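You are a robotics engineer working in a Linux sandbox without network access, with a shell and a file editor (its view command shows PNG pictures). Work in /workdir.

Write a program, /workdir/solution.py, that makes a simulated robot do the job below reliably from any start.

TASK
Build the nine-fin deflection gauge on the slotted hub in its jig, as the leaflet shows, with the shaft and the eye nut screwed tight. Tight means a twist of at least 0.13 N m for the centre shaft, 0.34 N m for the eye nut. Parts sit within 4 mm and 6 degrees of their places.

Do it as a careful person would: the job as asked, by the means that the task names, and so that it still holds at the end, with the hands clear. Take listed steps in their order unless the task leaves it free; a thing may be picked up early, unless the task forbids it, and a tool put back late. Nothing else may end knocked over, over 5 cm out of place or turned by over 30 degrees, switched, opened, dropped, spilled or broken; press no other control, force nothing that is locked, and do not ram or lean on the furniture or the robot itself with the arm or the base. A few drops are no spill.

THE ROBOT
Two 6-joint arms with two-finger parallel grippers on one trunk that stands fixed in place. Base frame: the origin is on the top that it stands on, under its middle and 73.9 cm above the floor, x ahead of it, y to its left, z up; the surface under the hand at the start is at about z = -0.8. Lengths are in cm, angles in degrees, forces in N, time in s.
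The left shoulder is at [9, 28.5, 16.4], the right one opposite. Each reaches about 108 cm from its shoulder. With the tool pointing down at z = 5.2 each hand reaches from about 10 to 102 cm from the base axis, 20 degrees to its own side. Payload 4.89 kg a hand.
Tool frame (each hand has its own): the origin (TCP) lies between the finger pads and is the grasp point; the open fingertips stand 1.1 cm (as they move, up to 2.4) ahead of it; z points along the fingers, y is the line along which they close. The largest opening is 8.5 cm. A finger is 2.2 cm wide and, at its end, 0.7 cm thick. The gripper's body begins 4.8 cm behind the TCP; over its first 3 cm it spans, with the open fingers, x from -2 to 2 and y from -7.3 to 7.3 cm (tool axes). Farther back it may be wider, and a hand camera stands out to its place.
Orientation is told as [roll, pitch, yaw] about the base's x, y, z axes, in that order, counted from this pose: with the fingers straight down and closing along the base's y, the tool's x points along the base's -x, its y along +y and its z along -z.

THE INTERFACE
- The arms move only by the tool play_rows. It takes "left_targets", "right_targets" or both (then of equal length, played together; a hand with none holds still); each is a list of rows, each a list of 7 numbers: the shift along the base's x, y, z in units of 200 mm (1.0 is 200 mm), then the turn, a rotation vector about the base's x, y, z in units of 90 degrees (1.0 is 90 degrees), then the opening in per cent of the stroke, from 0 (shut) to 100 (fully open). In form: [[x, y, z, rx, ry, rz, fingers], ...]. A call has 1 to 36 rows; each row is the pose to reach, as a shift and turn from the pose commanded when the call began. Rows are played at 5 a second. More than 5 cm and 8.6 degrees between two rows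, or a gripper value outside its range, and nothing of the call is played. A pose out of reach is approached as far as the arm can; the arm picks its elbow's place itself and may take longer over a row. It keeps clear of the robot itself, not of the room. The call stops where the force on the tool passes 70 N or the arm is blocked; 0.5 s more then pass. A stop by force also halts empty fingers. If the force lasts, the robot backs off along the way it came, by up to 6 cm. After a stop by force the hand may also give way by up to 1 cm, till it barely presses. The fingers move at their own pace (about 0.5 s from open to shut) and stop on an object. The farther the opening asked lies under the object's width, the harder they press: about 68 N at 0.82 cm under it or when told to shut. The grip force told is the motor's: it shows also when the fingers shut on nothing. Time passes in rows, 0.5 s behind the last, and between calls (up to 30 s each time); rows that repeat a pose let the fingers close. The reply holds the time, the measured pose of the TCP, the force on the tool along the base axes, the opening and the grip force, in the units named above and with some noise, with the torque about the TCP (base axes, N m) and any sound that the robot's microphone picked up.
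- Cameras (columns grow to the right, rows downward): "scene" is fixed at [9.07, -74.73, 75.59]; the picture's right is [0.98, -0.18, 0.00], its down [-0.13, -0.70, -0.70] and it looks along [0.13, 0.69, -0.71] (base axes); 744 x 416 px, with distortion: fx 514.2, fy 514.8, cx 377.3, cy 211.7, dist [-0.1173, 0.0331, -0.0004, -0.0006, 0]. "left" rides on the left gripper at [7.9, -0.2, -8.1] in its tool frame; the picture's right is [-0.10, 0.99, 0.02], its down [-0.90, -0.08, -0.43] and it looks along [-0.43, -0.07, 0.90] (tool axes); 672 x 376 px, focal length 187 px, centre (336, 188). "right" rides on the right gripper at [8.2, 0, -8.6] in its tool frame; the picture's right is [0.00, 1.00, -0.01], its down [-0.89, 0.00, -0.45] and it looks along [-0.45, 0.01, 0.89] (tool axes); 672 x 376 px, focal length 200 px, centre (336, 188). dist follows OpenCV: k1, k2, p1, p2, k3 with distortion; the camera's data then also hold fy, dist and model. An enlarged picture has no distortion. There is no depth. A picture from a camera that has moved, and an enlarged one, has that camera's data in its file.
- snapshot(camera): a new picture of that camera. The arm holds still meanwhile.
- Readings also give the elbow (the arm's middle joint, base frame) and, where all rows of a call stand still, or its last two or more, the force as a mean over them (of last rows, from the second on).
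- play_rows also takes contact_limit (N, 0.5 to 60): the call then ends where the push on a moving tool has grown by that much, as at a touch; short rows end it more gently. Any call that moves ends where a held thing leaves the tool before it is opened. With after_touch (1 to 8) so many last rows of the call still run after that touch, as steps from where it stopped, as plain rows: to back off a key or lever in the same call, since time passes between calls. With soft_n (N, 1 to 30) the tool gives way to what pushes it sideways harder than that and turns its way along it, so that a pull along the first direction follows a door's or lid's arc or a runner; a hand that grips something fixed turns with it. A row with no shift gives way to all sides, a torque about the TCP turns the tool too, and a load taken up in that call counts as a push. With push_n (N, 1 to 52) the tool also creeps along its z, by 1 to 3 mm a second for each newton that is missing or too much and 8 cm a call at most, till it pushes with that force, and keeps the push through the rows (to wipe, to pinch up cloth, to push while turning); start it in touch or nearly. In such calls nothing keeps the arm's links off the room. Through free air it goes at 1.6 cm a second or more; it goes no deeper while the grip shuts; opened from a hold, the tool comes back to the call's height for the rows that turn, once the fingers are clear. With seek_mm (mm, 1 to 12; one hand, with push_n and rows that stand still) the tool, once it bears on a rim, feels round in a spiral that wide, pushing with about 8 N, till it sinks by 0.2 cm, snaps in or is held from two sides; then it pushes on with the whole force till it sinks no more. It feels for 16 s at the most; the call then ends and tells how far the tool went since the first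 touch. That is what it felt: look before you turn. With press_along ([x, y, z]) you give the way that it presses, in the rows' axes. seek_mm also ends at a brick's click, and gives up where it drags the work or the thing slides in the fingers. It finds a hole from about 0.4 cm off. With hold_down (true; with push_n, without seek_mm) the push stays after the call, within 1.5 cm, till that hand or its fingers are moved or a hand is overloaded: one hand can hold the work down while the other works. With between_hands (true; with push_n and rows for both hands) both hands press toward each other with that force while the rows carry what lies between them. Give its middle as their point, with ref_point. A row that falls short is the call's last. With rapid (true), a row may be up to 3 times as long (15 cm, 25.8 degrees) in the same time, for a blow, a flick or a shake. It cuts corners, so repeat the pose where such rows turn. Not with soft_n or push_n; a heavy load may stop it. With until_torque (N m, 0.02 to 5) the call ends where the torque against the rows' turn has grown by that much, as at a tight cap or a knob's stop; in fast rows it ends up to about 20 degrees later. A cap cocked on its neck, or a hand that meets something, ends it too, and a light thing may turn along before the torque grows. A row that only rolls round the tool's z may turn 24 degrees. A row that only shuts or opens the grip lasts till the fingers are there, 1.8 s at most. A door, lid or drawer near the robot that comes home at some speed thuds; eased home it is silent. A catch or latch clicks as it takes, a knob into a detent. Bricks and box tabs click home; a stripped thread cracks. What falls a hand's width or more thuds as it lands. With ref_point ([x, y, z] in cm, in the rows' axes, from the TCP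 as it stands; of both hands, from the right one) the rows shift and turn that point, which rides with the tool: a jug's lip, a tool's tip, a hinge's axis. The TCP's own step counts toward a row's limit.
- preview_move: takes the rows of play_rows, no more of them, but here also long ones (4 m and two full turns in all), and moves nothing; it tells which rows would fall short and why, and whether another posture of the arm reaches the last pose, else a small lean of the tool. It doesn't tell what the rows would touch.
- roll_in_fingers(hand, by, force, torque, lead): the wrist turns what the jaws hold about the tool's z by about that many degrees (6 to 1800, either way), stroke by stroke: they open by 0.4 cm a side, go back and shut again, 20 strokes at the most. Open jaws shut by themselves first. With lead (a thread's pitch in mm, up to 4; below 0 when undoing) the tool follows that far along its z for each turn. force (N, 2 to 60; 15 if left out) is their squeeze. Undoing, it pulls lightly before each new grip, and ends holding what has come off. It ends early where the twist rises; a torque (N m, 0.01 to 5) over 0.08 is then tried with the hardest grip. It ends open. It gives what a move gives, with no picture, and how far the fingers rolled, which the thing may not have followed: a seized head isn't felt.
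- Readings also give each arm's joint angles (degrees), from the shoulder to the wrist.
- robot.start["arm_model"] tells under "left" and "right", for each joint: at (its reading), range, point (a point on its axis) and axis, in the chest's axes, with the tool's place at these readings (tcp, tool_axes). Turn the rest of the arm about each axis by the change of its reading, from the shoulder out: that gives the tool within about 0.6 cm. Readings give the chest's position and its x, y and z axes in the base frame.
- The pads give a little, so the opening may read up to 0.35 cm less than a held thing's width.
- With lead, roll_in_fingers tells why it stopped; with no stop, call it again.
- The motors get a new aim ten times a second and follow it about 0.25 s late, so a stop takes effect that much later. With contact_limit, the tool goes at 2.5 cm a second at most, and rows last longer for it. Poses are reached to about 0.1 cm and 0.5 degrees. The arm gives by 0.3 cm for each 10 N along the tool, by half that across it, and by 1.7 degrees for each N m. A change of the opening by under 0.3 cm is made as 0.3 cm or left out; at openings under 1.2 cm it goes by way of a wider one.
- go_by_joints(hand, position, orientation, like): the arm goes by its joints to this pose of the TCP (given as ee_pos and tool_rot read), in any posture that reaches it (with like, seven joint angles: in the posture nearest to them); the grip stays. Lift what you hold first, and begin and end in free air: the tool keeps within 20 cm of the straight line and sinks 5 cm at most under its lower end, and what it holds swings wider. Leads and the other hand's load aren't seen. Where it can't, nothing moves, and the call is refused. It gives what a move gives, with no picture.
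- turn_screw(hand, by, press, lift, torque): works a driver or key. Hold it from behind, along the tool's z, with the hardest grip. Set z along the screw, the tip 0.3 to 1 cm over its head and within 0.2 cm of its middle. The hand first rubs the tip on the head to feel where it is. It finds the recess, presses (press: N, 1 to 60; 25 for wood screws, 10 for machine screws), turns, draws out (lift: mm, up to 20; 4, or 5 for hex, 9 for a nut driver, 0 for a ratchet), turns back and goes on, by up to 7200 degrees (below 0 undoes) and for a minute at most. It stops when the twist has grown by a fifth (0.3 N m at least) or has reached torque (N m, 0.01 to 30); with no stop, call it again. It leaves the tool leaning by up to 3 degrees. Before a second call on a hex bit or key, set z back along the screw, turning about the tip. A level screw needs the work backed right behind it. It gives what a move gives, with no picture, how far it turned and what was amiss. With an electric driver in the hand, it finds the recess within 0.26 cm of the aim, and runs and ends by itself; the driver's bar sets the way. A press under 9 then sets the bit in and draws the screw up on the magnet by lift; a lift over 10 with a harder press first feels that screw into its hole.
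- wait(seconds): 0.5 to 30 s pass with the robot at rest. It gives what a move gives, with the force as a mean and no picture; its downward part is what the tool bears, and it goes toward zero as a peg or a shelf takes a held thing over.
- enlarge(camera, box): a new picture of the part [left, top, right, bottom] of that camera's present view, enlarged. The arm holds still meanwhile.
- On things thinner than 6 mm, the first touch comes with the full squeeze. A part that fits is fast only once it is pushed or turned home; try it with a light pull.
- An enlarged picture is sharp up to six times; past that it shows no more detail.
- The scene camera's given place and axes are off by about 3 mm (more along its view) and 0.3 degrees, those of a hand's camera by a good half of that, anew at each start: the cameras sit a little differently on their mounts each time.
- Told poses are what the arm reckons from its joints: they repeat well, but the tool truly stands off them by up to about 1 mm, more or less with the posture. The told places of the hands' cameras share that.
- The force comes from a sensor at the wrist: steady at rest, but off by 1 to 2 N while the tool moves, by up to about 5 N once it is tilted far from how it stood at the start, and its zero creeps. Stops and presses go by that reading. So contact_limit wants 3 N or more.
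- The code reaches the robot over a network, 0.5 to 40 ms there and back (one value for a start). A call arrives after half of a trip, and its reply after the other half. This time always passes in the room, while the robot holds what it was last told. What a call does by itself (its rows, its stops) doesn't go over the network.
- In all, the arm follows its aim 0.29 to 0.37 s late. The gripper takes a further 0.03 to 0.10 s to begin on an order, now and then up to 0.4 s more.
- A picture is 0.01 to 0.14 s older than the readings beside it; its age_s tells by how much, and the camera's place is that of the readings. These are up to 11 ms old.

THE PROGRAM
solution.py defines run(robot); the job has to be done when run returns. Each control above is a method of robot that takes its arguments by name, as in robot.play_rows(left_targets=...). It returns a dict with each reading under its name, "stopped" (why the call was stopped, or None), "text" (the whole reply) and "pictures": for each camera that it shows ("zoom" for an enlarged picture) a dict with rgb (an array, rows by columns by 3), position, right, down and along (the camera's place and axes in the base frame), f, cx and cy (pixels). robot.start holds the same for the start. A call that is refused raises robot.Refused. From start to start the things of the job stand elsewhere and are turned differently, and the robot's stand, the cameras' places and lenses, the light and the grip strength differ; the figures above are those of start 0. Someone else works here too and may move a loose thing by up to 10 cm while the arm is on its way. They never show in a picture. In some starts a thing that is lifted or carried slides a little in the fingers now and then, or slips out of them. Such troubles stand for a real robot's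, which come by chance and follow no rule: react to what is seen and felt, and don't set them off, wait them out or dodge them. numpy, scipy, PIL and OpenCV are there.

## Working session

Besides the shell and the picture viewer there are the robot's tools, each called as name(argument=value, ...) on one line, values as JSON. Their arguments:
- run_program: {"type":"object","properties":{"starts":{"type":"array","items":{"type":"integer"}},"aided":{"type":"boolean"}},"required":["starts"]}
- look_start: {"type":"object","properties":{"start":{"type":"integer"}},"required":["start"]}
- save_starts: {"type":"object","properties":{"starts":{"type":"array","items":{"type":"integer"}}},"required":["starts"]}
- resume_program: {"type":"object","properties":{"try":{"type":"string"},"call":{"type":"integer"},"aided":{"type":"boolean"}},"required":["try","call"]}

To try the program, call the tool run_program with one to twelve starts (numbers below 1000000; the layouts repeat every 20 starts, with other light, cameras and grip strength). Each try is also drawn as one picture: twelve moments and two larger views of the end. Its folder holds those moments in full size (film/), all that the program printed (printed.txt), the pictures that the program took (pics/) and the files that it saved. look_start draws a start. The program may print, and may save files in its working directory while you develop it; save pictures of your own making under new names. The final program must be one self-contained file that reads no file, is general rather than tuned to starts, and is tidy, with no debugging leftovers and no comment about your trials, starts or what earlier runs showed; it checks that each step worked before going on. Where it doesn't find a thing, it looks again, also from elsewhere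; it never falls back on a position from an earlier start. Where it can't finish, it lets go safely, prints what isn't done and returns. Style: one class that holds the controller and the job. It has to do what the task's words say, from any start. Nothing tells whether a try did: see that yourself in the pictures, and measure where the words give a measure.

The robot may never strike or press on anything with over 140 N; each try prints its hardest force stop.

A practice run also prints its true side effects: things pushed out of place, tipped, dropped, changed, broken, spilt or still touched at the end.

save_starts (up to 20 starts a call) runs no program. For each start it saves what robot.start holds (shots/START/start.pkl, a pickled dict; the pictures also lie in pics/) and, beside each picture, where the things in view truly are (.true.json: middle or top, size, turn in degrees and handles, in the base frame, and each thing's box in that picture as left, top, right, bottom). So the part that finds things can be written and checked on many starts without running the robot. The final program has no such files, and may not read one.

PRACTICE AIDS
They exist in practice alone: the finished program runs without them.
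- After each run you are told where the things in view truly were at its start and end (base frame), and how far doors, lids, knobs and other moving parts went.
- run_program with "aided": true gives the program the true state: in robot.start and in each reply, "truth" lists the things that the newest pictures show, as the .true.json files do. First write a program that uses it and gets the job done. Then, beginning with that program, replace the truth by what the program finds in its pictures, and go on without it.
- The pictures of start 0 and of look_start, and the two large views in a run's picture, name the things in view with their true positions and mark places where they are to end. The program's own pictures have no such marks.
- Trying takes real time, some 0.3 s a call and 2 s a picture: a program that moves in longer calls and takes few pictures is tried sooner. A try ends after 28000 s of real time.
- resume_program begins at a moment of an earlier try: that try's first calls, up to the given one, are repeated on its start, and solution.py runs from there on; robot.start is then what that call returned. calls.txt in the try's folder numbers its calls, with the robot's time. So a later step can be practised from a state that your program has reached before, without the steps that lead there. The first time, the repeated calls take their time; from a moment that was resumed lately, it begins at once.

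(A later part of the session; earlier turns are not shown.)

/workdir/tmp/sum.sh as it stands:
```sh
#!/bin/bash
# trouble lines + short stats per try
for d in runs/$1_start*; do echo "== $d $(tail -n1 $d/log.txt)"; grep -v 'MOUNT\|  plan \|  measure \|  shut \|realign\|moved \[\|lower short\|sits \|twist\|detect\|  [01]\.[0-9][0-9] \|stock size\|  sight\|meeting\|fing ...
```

```bash
cd /workdir && cat dev/p5.py
```

```text
# ---------------------------------------------------------------- the controller and the job

PARKED = np.array([0., 12, 60, 0, 0, 0])
SURVEY = ((0, 22), (0, 34), (25, 44), (42, 52), (62, 40), (25, 26))
CALIBRATION = ((-135, 20, 0), (-45, 20, 0), (45, 20, 0), (135, 20, 0), (90, 38, 0), (90, 27, 22), (-90, 27, 22), (-90, 38, 0))
NO_BALLS = np.zeros((0, 4))
SHAFT_TORQUE, NUT_TORQUE, THREAD_LEAD, THREAD_TRAVEL = .25, .55, .15, .6
ATTEMPTS = 7


class GaugeBuilder:
    """A step that fails raises RuntimeError and is tried again; LookupError ends the job."""

    def __init__(self, robot):
        self.robot, self.now = robot, dict(robot.start)
        self.opening = dict.fromkeys(HANDS, STROKE)
        self.load = dict.fromkeys(HANDS)
        self.error = {hand: np.zeros(9) for hand in HANDS}
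        self.camera = {}
        for hand in HANDS:
            p, R = self.pose(hand)
            camera = self.camera[hand] = view_of(robot.start['pictures'][hand], hand, R)
            camera.eye, camera.axes = (camera.eye - p) @ R, R.T @ camera.axes
        self.bench, self.size = -.5, np.ones(3)
        self.built, self.loose, self.racks, self.phantoms = [], [], [], []
        self.overviews, self.failed_grasps = [], []
        self.room = room_map([], self.bench, [])
        self.origin = self.missed_at = None

    # ------------------------------------------------------------ readings and plain moves

    def call(self, control, **arguments):
        reply = getattr(self.robot, control)(**arguments)
        self.now.update(reply)
        for hand in HANDS:
            if self.load[hand] and self.width(hand) < .2:
                self.missed_at, self.load[hand] = self.pose(hand)[0], None
                raise RuntimeError('it slipped out of the fingers')
        return reply

    def pose(self, hand):
        R = Rotation.from_euler('xyz', self.now[hand + '_tool_rot'], degrees=True).as_matrix() @ FINGERS_DOWN
        return self.now[hand + '_ee_pos'] + self.error[hand][6:], R

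    def posture(self, hand):
        return posture(hand, *self.pose(hand))

    def width(self, hand):
        return self.now[hand + '_grip_width']

    def held(self, hand):
        (p, R), load = self.pose(hand), self.load[hand]
        return thing(load.kind, p + R @ load.p, R @ load.R, load.size)

    def force_at_rest(self, hand):
        return np.array(self.call('wait', seconds=.5)[hand + '_contact_force'])

    def play(self, hand, places, turns, **options):
        """Moves the tool through these poses; tells why it stopped short, if it did."""
        while len(places):
            p, R = self.pose(hand)
            swings = turn_of(turns[:36] @ R.T)
            count = np.r_[norm(swings) > 150, True].argmax()
            rows = np.c_[(places[:count] - p) / 20, swings[:count] / 90, np.full(count, 100 * self.opening[hand] / STROKE)]
            if stopped := self.call('play_rows', **{hand + '_targets': rows.tolist()}, **options)['stopped']:
                return stopped
            if norm(self.pose(hand)[0] - places[count - 1]) > .7:
                raise RuntimeError("the arm didn't get there")
            places, turns = places[count:], turns[count:]
        return None

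    def glide(self, hand, p, R=None, pace=ROW_SHIFT, **options):
        """A straight move."""
        start, axes = self.pose(hand)
        swing = np.zeros(3) if R is None else turn_of(R @ axes.T)
        count = int(max(norm(p - start) / pace, norm(swing) / ROW_TURN)) + 1
        share = np.arange(1, count + 1) / count
        return self.play(hand, start + np.outer(share, p - start), turn(swing, share) @ axes, **options)

    def shift(self, hand, step, **options):
        return self.glide(hand, self.pose(hand)[0] + step, **options)

    def roll(self, hand, angle, sink=0., about=None, **options):
        """Turns the tool clockwise about an upright axis, by default its own."""
        p, R = self.pose(hand)
        about, count = p if about is None else about, int(abs(angle) / ROW_TURN) + 1
        share = np.arange(1, count + 1) / count
        swings = turn(UP, -share * angle)
        return self.play(hand, about + swings @ (p - about) - np.outer(share, sink * UP), swings @ R, **options)

    def grip(self, hand, opening):
        self.opening[hand] = min(opening, STROKE)
        self.shift(hand, 0.)

    # ------------------------------------------------------------ keeping clear

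    def crowding(self, hand, q, opening, load=NO_BALLS, spare=None, beside=None, finger_room=.5):
        """For rows of postures, how near the arm comes to anything: 0 is well clear, 1 about touching."""
        arm, load = arm_balls(hand, q, opening, load)
        if beside is None:
            beside = arm_balls(OTHER[hand], PARKED[None], STROKE)[0][0]
        balls = np.concatenate([arm, load], 1)
        gap = thing_gaps(balls, [part for part in self.built + self.loose + self.racks if part is not spare])
        above = balls[..., 2] - balls[..., 3] - self.bench
        above[FINGERS] += 1
        gap = np.minimum(np.minimum(gap, above), gaps(balls, beside) - 2)
        gap[LOWER_ARM] = np.minimum(gap[LOWER_ARM], gaps(arm[LOWER_ARM], STAND))
        own = norm(arm[HAND][:, :, None, :3] - arm[TRUNK][:, None, :, :3]) - arm[TRUNK][:, None, :, 3]
        gap[HAND] = np.minimum(gap[HAND], own.min(2) - arm[HAND][..., 3] - 2.5)
        wanted = np.full(gap.shape, 2.)
        wanted[FINGERS] = finger_room
        known = np.clip(1 - gap / wanted, 0, 1) ** 2 + 6 * np.maximum(-gap, 0)
        unknown = np.maximum(2.5 - room_gaps(self.room, balls), 0) ** 1.5 / 8
        beyond = (overreach(q) > .01) | (np.hypot(*wrist_in_plane(q)) < 15.8) | (abs(q[:, 5]) > 171) | (abs(q[:, 4]) > 62)
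        return known.max(1) + unknown.max(1) + 50 * beyond

    def approach_cost(self, hand, p, R, opening, rises=(0, 4, 9, 15), **options):
        """For each pose, the crowding on coming straight down to it."""
        q = posture(hand, p, R)[:, None] + np.outer(rises, (0, 0, 1, 0, 0, 0))
        return self.crowding(hand, q.reshape(-1, 6), opening, **options).reshape(len(p), -1).max(1)

    def arm(self, hand):
        return arm_balls(hand, self.posture(hand)[None], self.width(hand))[0][0]

    def travel(self, hand, goal):
        """Goes to a posture: up, across at the lowest clear height, and down."""
        start = self.posture(hand)
        load = load_balls(self.load[hand], 2.) if self.load[hand] else NO_BALLS
        opening, beside = max(self.width(hand), self.opening[hand]), self.arm(OTHER[hand])
        options = []
        for height in np.arange(max(start[2], goal[2]) if self.load[hand] else min(start[2], goal[2]), 64, 2.5):
            ends = np.array([start, goal])
            ends[:, 2] = np.maximum(ends[:, 2], height)
            crowding = self.crowding(hand, between(hand, *ends), opening, load, beside=beside, finger_room=2).max()
            options.append((crowding + height / 200, ends))
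            if crowding < .01:
                break
        corners = [start, *min(options, key=lambda option: option[0])[1], goal]
        legs = [between(hand, a, b) for index, (a, b) in enumerate(pairwise(corners)) if index == 1 or a[2] != b[2]]
        if self.play(hand, *poses(hand, np.concatenate(legs))):
            raise RuntimeError('the arm was stopped on its way')

    def go(self, hand, p, R):
        self.travel(hand, posture(hand, p, R))

    def park(self, hand):
        if abs(self.posture(hand) - PARKED).max() > 2:
            self.travel(hand, PARKED)

    def make_ready(self):
        """Lifts both hands, brings a backward-reaching arm round, and parks them."""
        for hand in HANDS:
            self.shift(hand, max(43 - self.pose(hand)[0][2], 0) * UP)
        for hand in sorted(HANDS, key=lambda hand: self.posture(hand)[0] * INWARD[hand]):
            first = self.now[hand + '_joint angles'][0]
            q = np.r_[first * INWARD[hand], PARKED[1:]][None]
            if abs(wrap(q[0, 0] - self.posture(hand)[0])) > 10:
                lean, bend = arm_angles(q)[:, 0].tolist()
                self.call('go_by_joints', hand=hand, position=poses(hand, q)[0][0].tolist(),
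                          orientation=[0, 0, first * INWARD[hand]], like=[first, lean, 0, bend, lean + bend, 90, 0])
            self.park(hand)

    # ------------------------------------------------------------ looking

    def picture(self, hand, box=None):
        if box is None:
            picture = self.call('snapshot', camera=hand)['pictures'][hand]
        else:
            picture = self.call('enlarge', camera=hand, box=[float(edge) for edge in box])['pictures']['zoom']
        view = view_of(picture, hand, self.pose(hand)[1])
        remount(view, self.error[hand])
        balls = np.concatenate([self.arm('left'), self.arm('right'), STAND])
        view.blind = balls[norm(balls[:, :3] - view.eye) > balls[:, 3] + 1]
        view.unblocked = unblocked(view)
        return view

    def zoom(self, hand, points, margin):
        """An enlarged picture that shows these points and this much round them."""
        camera, (p, R) = self.camera[hand], self.pose(hand)
        points, full = (points - p) @ R, np.array(camera.rgb.shape[1::-1])
        pixels, spare = project(camera, points), margin * camera.f / norm(points - camera.eye)[:, None]
        low, high = (pixels - spare).min(0), (pixels + spare).max(0)
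        half = full / 2 * np.clip(((high - low) / full).max(), 1 / 6, 1 / 1.5)
        centre = np.clip((low + high) / 2, half, full - half)
        return self.picture(hand, np.r_[centre - half, centre + half])

    def look_at(self, hand, part, margin=2.):
        return self.zoom(hand, at(part, DRAWINGS[part.kind].box), margin)

    def overview(self, hand):
        view = self.picture(hand)
        view.wood = bare_wood(view, self.bench)
        self.overviews.append(view)

    def map_room(self):
        self.room = room_map(self.overviews, self.bench, self.built + self.loose + self.racks)

    def survey(self, yaw=0.):
        """Views of the whole bench from high above."""
        views, self.overviews = [], []
        for hand in HANDS:
            self.park(OTHER[hand])
            self.opening[hand] = STROKE
            for azimuth, stretch in SURVEY:
                self.travel(hand, np.array([azimuth * INWARD[hand], stretch, 40, 0, 0, (yaw - azimuth) * INWARD[hand]]))
                self.overview(hand)
                views += [self.picture(hand, (207, top, 465, top + 144)) for top in (0, 90)]
        return views

    def stand_off(self, hand, point, sights, nearest=14., spare=None):
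        """Brings the camera where it sees the point from another side than along these sight lines."""
        self.park(OTHER[hand])
        now, options = self.posture(hand), []
        R = np.array([downward(yaw, tilt) for yaw in np.arange(0., 360, 30) for tilt in (0., 14.)])
        for distance in nearest + np.array([0, 7, 14, 22]):
            p = point - distance * R[:, :, 2]
            q, line = posture(hand, p, R), self.camera[hand].eye - distance * UP
            beam = np.c_[distance * UP + np.outer(np.arange(5, 20, 2), unit(line)), np.zeros(8)]
            cost = (2 * self.crowding(hand, q, STROKE, finger_room=2) + distance / 80 + abs(q[:, 5] - now[5]) / 900
                    + np.minimum(self.crowding(hand, q, STROKE, beam, spare), 1) / 2)
            for sight in sights:
                cost += np.exp(-(norm(R @ unit(line) - unit(sight)) / .4) ** 2)
            options.append((cost.min(), q[cost.argmin()]))
        self.opening[hand] = STROKE
        self.travel(hand, min(options, key=lambda option: option[0])[1])

    def calibrate(self, hand, hub):
        """Learns how this hand's camera sits from all-round views of the hub; gives the hub and the views."""
        self.park(OTHER[hand])
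        azimuth, views = posture(hand, hub.p, FINGERS_DOWN)[0], []
        for yaw, distance, tilt in CALIBRATION:
            R = downward(azimuth + yaw, tilt)
            self.go(hand, hub.p - distance * R[:, 2], R)
            views.append(self.zoom(hand, hub.p[None], 7))
        pieces, shifts = cut(views, hub, 1), lattice(1.2, .1)
        alone = [fit(search([hub], [piece], shifts, .1), [piece], [1, 1, 1, 0, 0, 5], .3) for piece in pieces]
        sightings = [(piece, seen.p) for piece, seen in zip(pieces, alone) if likeness(seen, [piece])[0] > .5]
        if len(sightings) < 5:
            raise RuntimeError("that isn't the hub")
        self.error[hand][:6] += mounting_error(sightings)
        for view in pieces + views:
            remount(view, self.error[hand])
        guesses = [moved(hub, z * UP) for z in (-.8, -.4, 0, .4, .8)]
        return fit(search(guesses, pieces[:4], shifts, .1), pieces[:4], [1, 1, 1, 0, 0, 5, .05]), views

    def find_hub(self):
        """Finds the hub, and by it the cameras' errors, the bench's height and the parts' size."""
        for yaw in (0., 70., -50.):
            views = self.survey(yaw)
            self.map_room()
            for guess in hub_candidates(views)[:1]:
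                pieces = nearest_pieces(views, guess, 2, 6)
                guesses = [thing('hub', guess.p + z * UP, guess.R, (wide, wide, 1))
                           for z in np.arange(-1.5, 1.6, .5) for wide in (.86, .92, .98, 1.04)]
                hub = fit(search(guesses, pieces, lattice(1.4, .2), .2), pieces, [1, 1, 1, 0, 0, 5, .05])
                try:
                    (right, close), (left, _) = (self.calibrate(hand, hub) for hand in HANDS[::-1])
                except RuntimeError:
                    continue
                hub = thing('hub', (left.p + right.p) / 2, right.R, (left.size + right.size) / 2)
                hub.size[2] = (right.p[2] - bench_height(close, right.p - HUB_HEIGHT * UP, 1.6)) / HUB_HEIGHT
                self.error['left'][6:], self.error['right'][6:] = hub.p - left.p, hub.p - right.p
                self.built, self.size, self.bench = [hub], hub.size, hub.p[2] - HUB_HEIGHT * hub.size[2]
                for view in views + self.overviews:
                    remount(view, self.error[view.hand])
                return views
        raise LookupError("the slotted hub isn't to be seen")

    def lacking(self, kind):
        return ORDER.count(kind) - sum(part.kind == kind for part in self.built + self.loose)

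    def take_stock(self, views):
        """Looks in these views for every part whose place isn't known."""
        for kind in ('cap', 'collar', 'washer', 'shaft', 'fin', 'nut'):
            if self.lacking(kind):
                known = self.built + self.loose + [part for part in self.phantoms if part.kind == kind]
                for part in detect(views, kind, self.lacking(kind), self.size, self.bench, known):
                    self.loose.append(part)
                    if kind == 'fin' and not lies(part):
                        self.racks.append(thing('rack', part.p, part.R, part.size))

    def nearer_hand(self, point):
        return min(HANDS, key=lambda hand: abs(norm((point - SHOULDER[hand]) * LEVEL) - 42))
< truncated lines 284-387 >
...(part, views + [self.look_at(hand, part, 1.)], .36)
        finally:
            self.failed_grasps.pop()
        way = min(grasps(part, self.bench), key=lambda other: norm(turn_of(other.R @ way.R.T)))
        way.hand = hand
        self.failed_grasps.append(way)
        self.glide(hand, way.hover - 1.5 * way.back, way.R, pace=1)
        if self.glide(hand, way.p, way.R, pace=.35, contact_limit=5):
            if self.pose(hand)[0][2] - way.p[2] > (.9 if lies(part) else .3):
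                raise RuntimeError('the fingers met something beside it')
            self.shift(hand, (.3 + fingertip(way.width) - fingertip(way.opening)) * way.back)
        self.load[hand], self.origin = self.shut_on(hand, part, way.width), part
        self.failed_grasps.pop()
        self.loose = [other for other in self.loose if other is not part]
        self.shift(hand, 3.5 * way.back, pace=1)
        return hand

    def plan_meeting(self, giver):
        """The giver's posture at which the other hand can best take its load by the top, and that hand's turn."""
        taker, load, options = OTHER[giver], self.load[giver], []
        spot = STANDING[load.kind]
        for x, y, z, rise, swing in product((24, 33, 42), (-12, 0, 12), (30, 38), (25, 40, 55), (-25, 0, 25)):
            axis = unit(heading(90. * INWARD[giver] + swing) + np.tan(np.radians(rise)) * UP)
            R = frame(axis, -UP) @ frame(load.R[:, 2], UP).T
            p = (x, y, z) - R @ at(load, spot[0])
            part = thing(load.kind, p + R @ load.p, R @ load.R, load.size)
            ahead = np.cross(axis, UP) if load.kind == 'shaft' else part.R[:, 0]
            for side in (1, -1):
                way = holding(part, spot, frame(-axis, side * ahead), axis)
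                cost = z / 100 + .3 * (norm((p - self.built[0].p) * LEVEL) < 11) + .3 * (side < 0 and load.kind == 'fin')
                options.append((cost, posture(giver, p, R), posture(giver, p - 8 * R[:, 2], R),
                                posture(taker, way.p, way.R), posture(taker, way.hover, way.R)))
        cost, *postures = map(np.array, zip(*options))
        for hand, q, balls in zip((giver, giver, taker, taker), postures, (load_balls(load, 0), *[NO_BALLS] * 3)):
            cost += self.crowding(hand, q, 6, balls, beside=np.array([[0, 0, 999, 0]])) + ((q[:, 3:] / (110, 80, 300)) ** 4).sum(1)
        return postures[0][cost.argmin()], poses(taker, postures[2][cost.argmin()][None])[1][0]

    def hand_over(self, giver):
        """Passes a part that was taken lying to the other hand, which takes it by its top."""
        taker, (meeting, axes) = OTHER[giver], self.plan_meeting(giver)
        self.travel(giver, meeting)
        part = self.held(giver)
        spot = STANDING[part.kind]
        part = self.sight(giver, part, [.2, .05, .05, 2, 2, 6])
        way = holding(part, spot, axes, -axes[:, 2])
        self.opening[taker] = way.opening + .6
        self.go(taker, way.hover, axes)
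        part = self.sight(taker, part, [.4, .4, .05, 2, .5, 3], .8)
        ahead = axes[:, 0] if part.kind == 'shaft' else part.R[:, 0] * np.sign(part.R[:, 0] @ axes[:, 0])
        way = holding(part, spot, frame(-part.R[:, 2], ahead), part.R[:, 2])
        self.glide(taker, way.hover - way.back, way.R)
        if self.glide(taker, way.p, way.R, pace=.4, contact_limit=5):
            raise RuntimeError('the hands met')
        load = self.shut_on(taker, part, way.width)
        self.load[giver], self.load[taker] = None, load
        self.grip(giver, self.width(giver) + 2)
        self.shift(giver, -8 * self.pose(giver)[1][:, 2], pace=2)
        self.park(giver)
        return taker

    def sight(self, hand, part, slack, reach=.3):
        """The part as one picture shows it, given how far it may be off in this tool's axes."""
        pieces, axes = cut([self.look_at(hand, part, 1 + reach)], part, reach), self.pose(hand)[1]
        seen = fit(search([part], pieces, lattice(reach, .1) @ axes.T, .1), pieces, slack, .3, axes=axes)
        return seen if likeness(seen, pieces)[0] > .3 else part

    def realign(self, hand, seat):
        """Measures the hub, which has some play in its jig, and moves what is built and the seat with it."""
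        mark = next((part for part in self.built if part.kind == 'cap'), self.built[0])
        others = [part for part in self.built if part is not mark] + [self.held(hand)]
        pieces = cut([self.look_at(hand, mark, .5)], mark, .5)
        start = search([moved(mark, R=turn(UP, yaw)) for yaw in ((-3., 0., 3.) if mark.kind == 'hub' else (0.,))],
                       pieces, lattice(.4, .08), .08, others)
        seen = fit(start, pieces, [.3, .3, 0, 0, 0, 3 * (mark.kind == 'hub')], .2, others)
        if likeness(seen, pieces, others=others)[0] < .35:
            return seat
        R = seen.R @ mark.R.T
        *self.built, seat = (thing(part.kind, seen.p + R @ (part.p - mark.p), R @ part.R, part.size)
                             for part in self.built + [seat])
        return seat

    def caught(self, hand):
        """Whether the held part meets something to both sides when it is lifted a little."""
        sideways, forces = .35 * self.pose(hand)[1][:, 1], []
        self.shift(hand, .3 * UP)
        for step in (1, -2):
            self.shift(hand, step * sideways, pace=.25)
            forces.append(self.force_at_rest(hand))
        self.shift(hand, sideways)
        return (forces[1] - forces[0]) @ unit(sideways) > 2.5

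    def lower(self, hand, z, free, limit=7):
        """Goes down till the load bears; tells how far above this height that is."""
        self.shift(hand, (z - .45 - self.pose(hand)[0][2]) * UP, pace=.28, contact_limit=limit)
        push = self.force_at_rest(hand) - free
        self.shift(hand, np.clip(push * (.015, .015, .03), -.3, .6))
        return self.pose(hand)[0][2] - z

    def insert(self, hand, seat, depth):
        """Lowers the held part into its seat, feeling round for it if it lands on the rim."""
        p, R = carrying(self.load[hand], seat)
        free = self.force_at_rest(hand)
        for offset in sorted(lattice(.45, .2), key=norm):
            self.glide(hand, (p + offset) * LEVEL + self.pose(hand)[0][2] * UP, R)
            short = self.lower(hand, p[2], free)
            if short < .25:
                return
            if short < depth - .45 or self.caught(hand):
                self.lower(hand, p[2], free, 12)
                return
            self.shift(hand, .2 * UP)
        raise RuntimeError("it doesn't go into its seat")

    def place(self, hand):
        """Sets the held part on the gauge; gives its seat."""
        load = self.load[hand]
        seat, depth = self.best_seat(hand, load)[1], PARTS[load.kind].depth * self.size[2]
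        p, R = carrying(load, seat)
        self.go(hand, p + (depth + (3.5 if load.kind in LYING else 1.8)) * UP, R)
        if load.kind != 'cap':
            seat = self.realign(hand, seat)
        self.insert(hand, seat, depth)
        return seat

    def release(self, hand, spread):
        """Opens the fingers by this much and lifts them off the part."""
        top = top_of(self.held(hand)) if self.load[hand] else self.pose(hand)[0][2] + 4
        self.load[hand] = None
        self.grip(hand, self.width(hand) + spread)
        self.shift(hand, max(top + 4.5 - self.pose(hand)[0][2], 3) * UP, pace=1.5)

    def reach_over(self, spot, opening):
        """Brings the lower hand down, open, over the part that was fitted last."""
        part, hand = self.built[-1], min(HANDS, key=lambda hand: self.pose(hand)[0][2])
        way = min((holding(part, spot, frame(-UP, side * part.R[:, 0]), UP) for side in (1, -1)),
                  key=lambda way: abs(posture(hand, way.p, way.R)[5] - 20))
        self.opening[hand] = opening
        self.go(hand, way.hover, way.R)
        if self.glide(hand, way.p, way.R, pace=.4, contact_limit=6) and self.pose(hand)[0][2] > way.p[2] + .4:
            raise RuntimeError('the fingers met something beside it')
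        return hand, way

    def twist(self, hand):
        return self.call('wait', seconds=.5)[hand + '_torque'][2]

    def sits(self, hand, seat):
        """Whether pictures show the part on its seat."""
        point, views = middle_of(seat) * LEVEL + top_of(seat) * UP, []
        sights = [self.pose(hand)[1] @ (self.camera[hand].eye - 14 * UP)]
        others = [part for part in self.built if part is not seat]
        for _ in range(3):
            self.stand_off(hand, point, sights + [view.eye - point for view in views])
            views.append(self.look_at(hand, seat, 1.))
            pieces = cut(views, seat, .5)
            seen = fit(search([moved(seat, z * UP) for z in (-.3, 0, .3, .7, 1.2, 1.8)], pieces, lattice(.24, .08), .08, others),
                       pieces, [.1, .1, .3, 1, 1], .2, others)
            if likeness(seen, pieces, others=others)[0] > .3 and norm(middle_of(seen) - middle_of(seat)) < .55:
                return True
        return False

    def let_go(self):
        """Frees both hands: an empty one backs off, and a held part goes back where it came from."""
        for hand in sorted(HANDS, key=lambda hand: bool(self.load[hand])):
            p, R = self.pose(hand)
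            if self.load[hand]:
                home, load = self.origin, self.load[hand]
                if lies(home) and load.R[2, 2] < -.8:
                    home = self.standing_room(hand, load)
                self.park(OTHER[hand])
                p, R = carrying(load, home)
                self.go(hand, p + 6 * UP, R)
                self.glide(hand, p + 5.5 * UP, R)
                self.lower(hand, p[2], self.force_at_rest(hand))
                self.release(hand, 1.2)
                self.loose.append(home)
            elif p[2] < 45:
                if not self.opening[hand]:
                    self.grip(hand, self.width(hand) + .8)
                self.shift(hand, -6 * R[:, 2], pace=1.5)

    def standing_room(self, hand, load):
        """Where a part that is held by its top can be stood: a fin in an empty slot of a rack."""
        if load.kind == 'fin':
            homes = [thing('fin', rack.p, rack.R, rack.size) for rack in self.racks]
        else:
            homes = [thing(load.kind, middle_of(self.origin) * LEVEL + self.bench * UP, R, load.size)
                     for R in turn(UP, np.arange(12) * 30.)]
        p, R = map(np.array, zip(*(carrying(load, home) for home in homes)))
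        return homes[self.approach_cost(hand, p, R, STANDING[load.kind][2]).argmin()]

    # ------------------------------------------------------------ the job

    def mount(self, kind):
        """Fetches one part and fits it."""
        part = self.locate(kind)
        hand = self.pick(part)
        if lies(self.origin):
            if kind == 'fin' and self.load[hand].R[:, 2] @ (-.3, 0, 1) < 0:
                self.load[hand], self.origin = end_for_end(self.load[hand]), end_for_end(self.origin)
            hand = self.hand_over(hand)
        seat = self.place(hand)
        if kind in ('shaft', 'nut'):
            self.roll(hand, 60, .08, seat.p, until_torque=.15)
            seat.R = frame(UP, self.held(hand).R[:, 0])
        self.release(hand, .75 if kind == 'fin' else 1.6)
        if not self.sits(hand, seat):
            self.missed_at = seat.p
            raise RuntimeError("it isn't on its seat")
        self.built.append(seat)
        self.phantoms = []

    def tighten_shaft(self):
        """Takes the shaft by its thick part and rolls it down its thread until it is tight."""
        hand, _ = self.reach_over(((0, 0, SHAFT_HEIGHT), 6.5, 2.55), 4.5)
        for _ in range(4):
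            reply = self.call('roll_in_fingers', hand=hand, by=1800, force=20, torque=SHAFT_TORQUE, lead=10 * THREAD_LEAD)
            if 'rose to the torque asked' in str(reply['stopped']):
                return self.finish_screw(hand)
        raise RuntimeError("it doesn't come tight")

    def tighten_nut(self):
        """Turns the nut down half a turn at a time, and the last of the way in small steps."""
        nut, (hand, way) = self.built[-1], self.reach_over(STANDING['nut'], 6.2)
        for _ in range(16):
            free, slack = self.force_at_rest(hand), self.now[hand + '_torque'][2]
            self.shut_on(hand, nut, way.width)
            self.shift(hand, np.clip(.012 * (self.force_at_rest(hand) - free) * LEVEL, -.2, .2))
            try:
                stroke = self.posture(hand)[5] + 90
                self.roll(hand, stroke, stroke / 360 * THREAD_LEAD, until_torque=.15)
                while .12 < (twist := self.twist(hand) - slack) < NUT_TORQUE and self.posture(hand)[5] > -160:
                    self.roll(hand, 3)
            finally:
                nut.R = frame(UP, self.pose(hand)[1][:, 0])
            if twist >= NUT_TORQUE:
                return self.finish_screw(hand)
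            self.grip(hand, 6.2)
            if self.posture(hand)[5] < -15:
                self.roll(hand, -180)
        raise RuntimeError("it doesn't come tight")

    def finish_screw(self, hand):
        self.release(hand, 1.6)
        self.built[-1] = moved(self.built[-1], -THREAD_TRAVEL * self.size[2] * UP)
        if not self.sits(hand, self.built[-1]):
            raise LookupError(f"the {PARTS[self.built.pop().kind].name} is tight but not down on its seat")

    def persevere(self, name, step, *arguments):
        for _ in range(ATTEMPTS):
            try:
                return step(*arguments)
            except (RuntimeError, self.robot.Refused) as trouble:
                print(f'{name}: {trouble}')
                self.free_hands()
        raise LookupError(f'the {name} failed {ATTEMPTS} times')

    def free_hands(self):
        for _ in range(3):
            try:
                return self.let_go()
            except (RuntimeError, self.robot.Refused) as trouble:
                print(f'letting go: {trouble}')
        return None

    def prepare(self):
        self.make_ready()
        self.take_stock(self.find_hub())
        self.map_room()

    def run(self):
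        left = list(ORDER)
        try:
            self.persevere('first look', self.prepare)
            for kind in ORDER:
                self.persevere(PARTS[kind].name, self.mount, kind)
                if kind in ('shaft', 'nut'):
                    self.persevere(PARTS[kind].name, self.tighten_shaft if kind == 'shaft' else self.tighten_nut)
                left.remove(kind)
            print('The gauge is built, with the shaft and the eye nut tight.')
        except LookupError as trouble:
            print(f'Stopped: {trouble}. Not fitted:', ', '.join(f'{left.count(kind)} {PARTS[kind].name}' for kind in dict.fromkeys(left)))
            self.free_hands()
        for hand in HANDS:
            with suppress(RuntimeError, self.robot.Refused):
                self.park(hand)


def run(robot):
    GaugeBuilder(robot).run()
```

```bash
cd /workdir && sed -n 280,392p dev/p5.py
```

```text
                        self.racks.append(thing('rack', part.p, part.R, part.size))

    def nearer_hand(self, point):
        return min(HANDS, key=lambda hand: abs(norm((point - SHOULDER[hand]) * LEVEL) - 42))

    def look_round(self, place):
        """Views of the bench round a place, from four sides."""
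        point, views = place * LEVEL + (self.bench + 4) * UP, []
        hand = self.nearer_hand(point)
        for _ in range(4):
            self.stand_off(hand, point, [view.eye - point for view in views], 32)
            views.append(self.zoom(hand, point[None], 19))
        return views

    def locate(self, kind):
        """The part of this kind to take next; looks again, and from elsewhere, if none is known."""
        if self.missed_at is not None:
            place, self.missed_at = self.missed_at, None
            self.take_stock(self.look_round(place))
        for yaw in (0., 70., -50., None):
            if parts := [part for part in self.loose if part.kind == kind]:
                return min(parts, key=lambda part: norm(part.p - self.built[0].p) - 100 * lies(part)
                           + sum(200 * (norm(way.part.p - part.p) < 2) for way in self.failed_grasps))
            if yaw is None:
                raise LookupError(f"the {PARTS[kind].name} isn't to be seen")
            self.take_stock(self.survey(yaw))
            self.phantoms = []
            self.map_room()

    def examine(self, part, views, reach):
        """Measures a loose part anew, and gives it up if the newest view doesn't show it there."""
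        self.loose = [other for other in self.loose if other is not part]
        seen, score = measure(part, views, self.built + self.loose, reach)
        latest = likeness(seen, cut(views[-1:], seen, .5), lattice(.2, .1), self.built + self.loose).max()
        if score < .8 * PARTS[part.kind].plain or latest < .5 * score:
            self.phantoms.append(part)
            self.missed_at = part.p
            raise RuntimeError("it isn't where it seemed to be")
        self.loose.append(seen)
        return seen

    # ------------------------------------------------------------ handling

    def free_seats(self, kind):
        hub = self.built[0]
        seats = [thing(kind, hub.p + R @ (PARTS[kind].seat * hub.size), R, hub.size)
                 for R in turn(UP, np.arange(9) * 40.) @ hub.R]
        return [seat for seat in seats if not any(part.kind == kind and norm(part.p - seat.p) < .7 for part in self.built)]

    def best_seat(self, hand, load):
        """The cost and the place of the best seat; slots that are awkward for the other hand go first."""
        seats = self.free_seats(load.kind)
        p, R = map(np.array, zip(*(carrying(load, seat) for seat in seats)))
        cost = self.approach_cost(hand, p, R, STANDING[load.kind][2], rises=(1, 4, 8), finger_room=.2)
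        if load.kind == 'fin':
            cost -= abs(posture(OTHER[hand], p, R)[:, 5]) / 2000
        else:
            cost += abs(posture(hand, p, R)[:, 5] - (90 if load.kind == 'nut' else .5 * self.posture(hand)[5])) / 500
        return cost.min(), seats[cost.argmin()]

    def plan_grasp(self, part):
        """The hand and the grasp that keep clearest of everything."""
        options = []
        for hand in HANDS:
            ways = grasps(part, self.bench)
            p, R = np.array([way.p for way in ways]), np.array([way.R for way in ways])
            q = posture(hand, p, R)
            costs = self.approach_cost(hand, p, R, ways[0].opening, spare=part)
            costs += abs(q[:, 5]) / 1500 + (q[:, 1] / 110) ** 2 + .1 * (abs(self.posture(hand) - PARKED).max() < 2)
            for way, cost in zip(ways, costs):
                way.hand, way.cost = hand, way.cost + cost
                way.cost += sum(.3 + 2 * np.exp(-(norm(turn_of(old.R @ way.R.T)) / 25) ** 2)
                                for old in self.failed_grasps if old.hand == hand and norm(old.part.p - part.p) < 2)
                if part.kind == 'fin' and not lies(part) and way.cost < 20:
                    way.cost += self.best_seat(hand, in_tool(part, way.p, way.R))[0]
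            options += ways
        way = min(options, key=lambda way: way.cost)
        if way.cost > 15:
            self.failed_grasps.append(way)
            raise RuntimeError('neither hand can get at it')
        return way

    def shut_on(self, hand, part, width):
        """Shuts the fingers and gives the part as they hold it, if they stop at its width."""
        load = in_tool(part, *self.pose(hand))
        self.grip(hand, 0)
        if not max(width - .45, .2) < self.width(hand) < width + .3:
            self.grip(hand, max(width, self.width(hand)) + 1.5)
            raise RuntimeError("the fingers didn't close on it")
        return load

    def pick(self, part):
        """Looks at the part from several sides, takes it and lifts it; gives the hand that has it."""
        way, views = self.plan_grasp(part), []
        hand, point = way.hand, middle_of(part) * LEVEL + top_of(part) * UP
        for _ in range(1 + lies(part)):
            sights = [way.R @ (self.camera[hand].eye - 8 * UP)] + [view.eye - point for view in views]
            self.stand_off(hand, point, sights, spare=part)
            views.append(self.look_at(hand, part))
        part = self.examine(part, views, 1.2)
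        way = self.plan_grasp(part)
        self.park(OTHER[way.hand])
        hand = way.hand
        self.failed_grasps.append(way)
        self.opening[hand] = way.opening
        self.go(hand, way.hover, way.R)
        try:
            part = self.examine(part, views + [self.look_at(hand, part, 1.)], .36)
        finally:
            self.failed_grasps.pop()
        way = min(grasps(part, self.bench), key=lambda other: norm(turn_of(other.R @ way.R.T)))
        way.hand = hand
        self.failed_grasps.append(way)
```

```bash
cd /workdir && tmp/sum.sh 017 200 16
```

```text
== runs/017_start100  415.5 #454 END cpu 23
  56.4 #64    > play_rows ['right hand out of reach, approached as far as the arm can: row 18 (row 18: the arm would meet the other arm; short by 1.1 cm and 0']
  57.1 #65    > play_rows ['right hand out of reach, approached as far as the arm can: row 1 (row 1: the arm would meet the other arm; short by 1.7 cm and 0.0', 'stopped in row 1 (left hand): the forc
  57.1 #65 first look: the arm was stopped on its way
 115.4 #129    > play_rows ['right hand out of reach, approached as far as the arm can: row 18 (row 18: the arm would meet the other arm; short by 0.7 cm and 0', 'stopped in row 19 (left hand): the fo
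 120.3 #130 first look: the arm didn't get there
 173.1 #194    > play_rows ['right hand out of reach, approached as far as the arm can: row 18 (row 18: the arm would meet the other arm; short by 1.4 cm and 0', 'stopped in row 19 (right hand): the f
 230.2 #255    > play_rows ['right hand out of reach, approached as far as the arm can: row 18 (row 18: the arm would meet the other arm; short by 1.4 cm and 0']
 230.9 #256    > play_rows ['right hand out of reach, approached as far as the arm can: row 1 (row 1: the arm would meet the other arm; short by 1.6 cm and 0.0', 'stopped in row 1 (left hand): the for
 230.9 #256 first look: the arm was stopped on its way
 231.8 #257 first look: the arm didn't get there
 290.3 #321    > play_rows ['right hand out of reach, approached as far as the arm can: row 18 (row 18: the arm would meet the other arm; short by 0.8 cm and 0', 'stopped in row 19 (right hand): the f
 296.4 #322 first look: the arm didn't get there
 348.5 #386    > play_rows ['right hand out of reach, approached as far as the arm can: row 18 (row 18: the arm would meet the other arm; short by 1.1 cm and 0']
 349.2 #387    > play_rows ['right hand out of reach, approached as far as the arm can: row 1 (row 1: the arm would meet the other arm; short by 1.7 cm and 0.0', 'stopped in row 1 (left hand): the for
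 349.2 #387 first look: the arm was stopped on its way
 407.3 #451    > play_rows ['right hand out of reach, approached as far as the arm can: row 18 (row 18: the arm would meet the other arm; short by 1.1 cm and 0', 'stopped in row 19 (right hand): the f
   short:
== runs/017_start102   73.2 #85 END cpu 4
  55.7 #64    > play_rows ['right hand out of reach, approached as far as the arm can: row 18 (row 18: the arm would meet the other arm; short by 0.5 cm and 0']
  56.5 #65    > play_rows ['right hand out of reach, approached as far as the arm can: row 1 (row 1: the arm would meet the other arm; short by 1.8 cm and 0.0']
  56.5 #65 first look: the arm didn't get there
  59.0 #68    > play_rows ['right hand out of reach, approached as far as the arm can: row 1 (row 1: the arm would meet the other arm; short by 1.9 cm and 0.0']
  59.0 #68 first look: the arm didn't get there
  61.5 #71    > play_rows ['right hand out of reach, approached as far as the arm can: row 1 (row 1: the arm would meet the other arm; short by 1.9 cm and 0.0']
  61.5 #71 first look: the arm didn't get there
  64.0 #74    > play_rows ['right hand out of reach, approached as far as the arm can: row 1 (row 1: the arm would meet the other arm; short by 1.9 cm and 0.0']
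  64.0 #74 first look: the arm didn't get there
  66.4 #77    > play_rows ['right hand out of reach, approached as far as the arm can: row 1 (row 1: the arm would meet the other arm; short by 1.9 cm and 0.0']
  66.4 #77 first look: the arm didn't get there
  68.9 #80    > play_rows ['right hand out of reach, approached as far as the arm can: row 1 (row 1: the arm would meet the other arm; short by 1.9 cm and 0.0']
  68.9 #80 first look: the arm didn't get there
  71.4 #83    > play_rows ['right hand out of reach, approached as far as the arm can: row 1 (row 1: the arm would meet the other arm; short by 1.9 cm and 0.0']
  71.4 #83 first look: the arm didn't get there
  71.4 #83 Stopped: the first look failed 7 times. Not fitted: 1 centre shaft, 9 fin, 1 nose cap, 1 brass washer, 1 red collar, 1 eye nut
   short:
== runs/017_start103  758.5 #364 END cpu 47
 157.2 #111   caught True [-3.9  2.6 -1. ]
 297.4 #128 fin: neither hand can get at it
 320.1 #140 fin: the fingers didn't close on it
 615.1 #292 fin: neither hand can get at it
 631.9 #303 fin: the fingers didn't close on it
 633.4 #304 fin: neither hand can get at it
 664.8 #319 fin: the fingers didn't close on it
 666.4 #320 fin: neither hand can get at it
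 684.5 #329 fin: it isn't where it seemed to be
 747.4 #359 fin: neither hand can get at it
 748.9 #360 fin: neither hand can get at it
 750.4 #361 fin: neither hand can get at it
 752.1 #362 fin: neither hand can get at it
 752.1 #362 fin: neither hand can get at it
 752.1 #362 fin: neither hand can get at it
 752.1 #362 fin: neither hand can get at it
   short: 0.52 0.54 0.53 0.53 0.81 0.81 0.07 0.17 0.07 0.19 0.07 0.03
== runs/017_start104 1747.8 #1147 END cpu 36
 963.5 #476    > play_rows ['stopped in row 12 (left hand): the torque grew by the amount asked; the commanded pose is now the measured one']
 970.9 #483    > play_rows ['stopped in row 3 (left hand): the torque grew by the amount asked; the commanded pose is now the measured one']
 978.3 #490    > play_rows ['stopped in row 3 (left hand): the torque grew by the amount asked; the commanded pose is now the measured one']
 985.8 #497    > play_rows ['stopped in row 3 (left hand): the torque grew by the amount asked; the commanded pose is now the measured one']
 993.4 #504    > play_rows ['stopped in row 3 (left hand): the torque grew by the amount asked; the commanded pose is now the measured one']
1001.0 #511    > play_rows ['stopped in row 3 (left hand): the torque grew by the amount asked; the commanded pose is now the measured one']
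1014.4 #520    > play_rows ['stopped in row 3 (left hand): the torque grew by the amount asked; the commanded pose is now the measured one']
1022.0 #527    > play_rows ['stopped in row 3 (left hand): the torque grew by the amount asked; the commanded pose is now the measured one']
1029.4 #534    > play_rows ['stopped in row 3 (left hand): the torque grew by the amount asked; the commanded pose is now the measured one']
1031.7 #536 eye nut: it doesn't come tight
1048.5 #545    > play_rows ['stopped in row 2 (left hand): the torque grew by the amount asked; the commanded pose is now the measured one']
1062.0 #554    > play_rows ['stopped in row 2 (left hand): the torque grew by the amount asked; the commanded pose is now the measured one']
1069.2 #561    > play_rows ['stopped in row 2 (left hand): the torque grew by the amount asked; the commanded pose is now the measured one']
1076.4 #568    > play_rows ['stopped in row 2 (left hand): the torque grew by the amount asked; the commanded pose is now the measured one']
1083.6 #575    > play_rows ['stopped in row 2 (left hand): the torque grew by the amount asked; the commanded pose is now the measured one']
1091.0 #582    > play_rows ['stopped in row 2 (left hand): the torque grew by the amount asked; the commanded pose is now the measured one']
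   short: 0.07 -0.26 -0.06 1.44 1.38 -0.03 -0.10 -0.15 -0.17 -0.22 -0.21 0.01 -0.03 -0.03 0.15
== runs/017_start105  508.3 #436 END cpu 24
 103.0 #89    > play_rows ['left hand out of reach, approached as far as the arm can: row 4 (row 4: the arm would meet the other arm; short by 0.8 cm and 0.0 ']
 103.9 #90    > play_rows ['left hand out of reach, approached as far as the arm can: row 1 (row 1: the arm would meet the other arm; short by 2.2 cm and 0.0 ']
 103.9 #90 first look: the arm didn't get there
 203.0 #178    > play_rows ['left hand out of reach, approached as far as the arm can: row 4 (row 4: the arm would meet the other arm; short by 1.4 cm and 0.0 ']
 204.0 #179    > play_rows ['left hand out of reach, approached as far as the arm can: row 1 (row 1: the arm would meet the other arm; short by 2.2 cm and 0.0 ']
 204.0 #179 first look: the arm didn't get there
 208.6 #183    > play_rows ['left hand out of reach, approached as far as the arm can: row 1 (row 1: the arm would meet the other arm; short by 1.7 cm and 0.0 ']
 208.6 #183 first look: the arm didn't get there
 308.5 #269    > play_rows ['left hand out of reach, approached as far as the arm can: row 11 (row 11: the arm would meet the other arm; short by 0.9 cm and 0.']
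 406.7 #352    > play_rows ['left hand out of reach, approached as far as the arm can: row 11 (row 11: the arm would meet the other arm; short by 1.3 cm and 0.']
 502.0 #435    > play_rows ['left hand out of reach, approached as far as the arm can: row 11 (row 11: the arm would meet the other arm; short by 0.9 cm and 0.']
 502.0 #435 Stopped: the slotted hub isn't to be seen. Not fitted: 1 centre shaft, 9 fin, 1 nose cap, 1 brass washer, 1 red collar, 1 eye nut
   short:
== runs/017_start106 1311.4 #775 END cpu 40
 688.1 #336    > play_rows ['stopped in row 1 (left hand): the force on the tool passed its limit at 70 N (the readings are from after the stop); the commanded']
 689.6 #337 brass washer: the fingers didn't close on it
 694.1 #340 brass washer: it isn't where it seemed to be
 993.9 #497    > play_rows ['stopped in row 4 (left hand): the torque grew by the amount asked; the commanded pose is now the measured one']
1007.7 #506    > play_rows ['stopped in row 3 (left hand): the torque grew by the amount asked; the commanded pose is now the measured one']
1015.2 #513    > play_rows ['stopped in row 3 (left hand): the torque grew by the amount asked; the commanded pose is now the measured one']
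1022.8 #520    > play_rows ['stopped in row 3 (left hand): the torque grew by the amount asked; the commanded pose is now the measured one']
1030.4 #527    > play_rows ['stopped in row 3 (left hand): the torque grew by the amount asked; the commanded pose is now the measured one']
1038.1 #534    > play_rows ['stopped in row 3 (left hand): the torque grew by the amount asked; the commanded pose is now the measured one']
1045.7 #541    > play_rows ['stopped in row 3 (left hand): the torque grew by the amount asked; the commanded pose is now the measured one']
1053.2 #548    > play_rows ['stopped in row 3 (left hand): the torque grew by the amount asked; the commanded pose is now the measured one']
1060.6 #555    > play_rows ['stopped in row 3 (left hand): the torque grew by the amount asked; the commanded pose is now the measured one']
1068.3 #562    > play_rows ['stopped in row 3 (left hand): the torque grew by the amount asked; the commanded pose is now the measured one']
1070.6 #564 eye nut: it doesn't come tight
1082.0 #572    > play_rows ['stopped in row 2 (left hand): the torque grew by the amount asked; the commanded pose is now the measured one']
1089.5 #579    > play_rows ['stopped in row 2 (left hand): the torque grew by the amount asked; the commanded pose is now the measured one']
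   short: 0.03 0.96 0.96 0.56 0.55 0.08 0.27 0.27 -0.06 0.06 -0.01 -0.08 -0.04 0.05 0.00 0.28 0.28 0.01
== runs/017_start107  836.5 #440 END cpu 36
 513.6 #249   caught False [-0.2  1.4  2.1]
 711.4 #353 brass washer: the fingers didn't close on it
 732.9 #367    > play_rows ['stopped in row 1 (right hand): the held thing left the tool; the commanded pose is now the measured one']
 732.9 #367 brass washer: it slipped out of the fingers
 733.9 #368    > play_rows ['heard: thud']
 809.6 #409    > play_rows ['left hand out of reach, approached as far as the arm can: row 12 (row 12: the arm would meet the other arm; short by 1.0 cm and 0.']
 809.6 #409 red collar: the arm didn't get there
 810.4 #410    > play_rows ['left hand out of reach, approached as far as the arm can: row 1 (row 1: the arm would meet the other arm; short by 2.6 cm and 0.0 ']
 810.4 #410 letting go: the arm didn't get there
 811.2 #411    > play_rows ['left hand out of reach, approached as far as the arm can: row 1 (row 1: the arm would meet the other arm; short by 2.6 cm and 0.0 ']
 811.2 #411 letting go: the arm didn't get there
 812.1 #412    > play_rows ['left hand out of reach, approached as far as the arm can: row 1 (row 1: the arm would meet the other arm; short by 2.6 cm and 0.0 ']
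 812.1 #412 letting go: the arm didn't get there
 813.7 #413    > play_rows ['left hand out of reach, approached as far as the arm can: row 1 (row 1: the arm would meet the other arm; short by 2.6 cm and 0.0 ', 'heard: thud']
 813.7 #413 red collar: the arm didn't get there
 814.5 #414    > play_rows ['left hand out of reach, approached as far as the arm can: row 1 (row 1: the arm would meet the other arm; short by 2.6 cm and 0.0 ']
   short: 0.30 0.30 0.14 -0.02 -0.13 0.11 0.30 0.30 1.68 -0.08 0.06 0.09 0.21 0.32 0.32 0.19
== runs/017_start108  175.4 #188 END cpu 11
  56.3 #64    > play_rows ['right hand out of reach, approached as far as the arm can: row 16 (row 16: the arm would meet the other arm; short by 2.0 cm and 0']
 114.8 #126    > play_rows ['right hand out of reach, approached as far as the arm can: row 16 (row 16: the arm would meet the other arm; short by 2.0 cm and 0']
 169.5 #187    > play_rows ['right hand out of reach, approached as far as the arm can: row 16 (row 16: the arm would meet the other arm; short by 1.7 cm and 0']
 169.5 #187 Stopped: the slotted hub isn't to be seen. Not fitted: 1 centre shaft, 9 fin, 1 nose cap, 1 brass washer, 1 red collar, 1 eye nut
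   short:
== runs/017_start109  872.8 #449 END cpu 35
 587.2 #287   caught False [-0.4  0.9 -0.5]
 598.1 #298   caught False [-0.7  0.2  0. ]
 631.2 #317    > play_rows ['right hand out of reach, approached as far as the arm can: row 7 (row 7: the arm would meet the other arm; short by 2.0 cm and 0.0']
 631.2 #317 fin: the arm didn't get there
 632.1 #318    > play_rows ['right hand out of reach, approached as far as the arm can: row 1 (row 1: the arm would meet the other arm; short by 1.9 cm and 0.0']
 667.9 #337    > play_rows ['right hand out of reach, approached as far as the arm can: row 7 (row 7: the arm would meet the other arm; short by 2.0 cm and 0.0']
 667.9 #337 fin: the arm didn't get there
 668.7 #338    > play_rows ['right hand out of reach, approached as far as the arm can: row 1 (row 1: the arm would meet the other arm; short by 2.1 cm and 0.0']
 704.1 #357    > play_rows ['right hand out of reach, approached as far as the arm can: row 7 (row 7: the arm would meet the other arm; short by 2.0 cm and 0.0']
 704.1 #357 fin: the arm didn't get there
 705.0 #358    > play_rows ['right hand out of reach, approached as far as the arm can: row 1 (row 1: the arm would meet the other arm; short by 2.1 cm and 0.0']
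 740.6 #377    > play_rows ['right hand out of reach, approached as far as the arm can: row 7 (row 7: the arm would meet the other arm; short by 2.0 cm and 0.0']
 740.6 #377 fin: the arm didn't get there
 741.5 #378    > play_rows ['right hand out of reach, approached as far as the arm can: row 1 (row 1: the arm would meet the other arm; short by 2.1 cm and 0.0']
 776.9 #397    > play_rows ['right hand out of reach, approached as far as the arm can: row 7 (row 7: the arm would meet the other arm; short by 2.0 cm and 0.0']
 776.9 #397 fin: the arm didn't get there
   short: 0.12 -0.03 -0.00 -0.08 -0.07 -0.16 -0.17 0.08 1.31 1.48 -0.12 0.03 0.01 0.10 0.10 0.04 0.03 0.01
```

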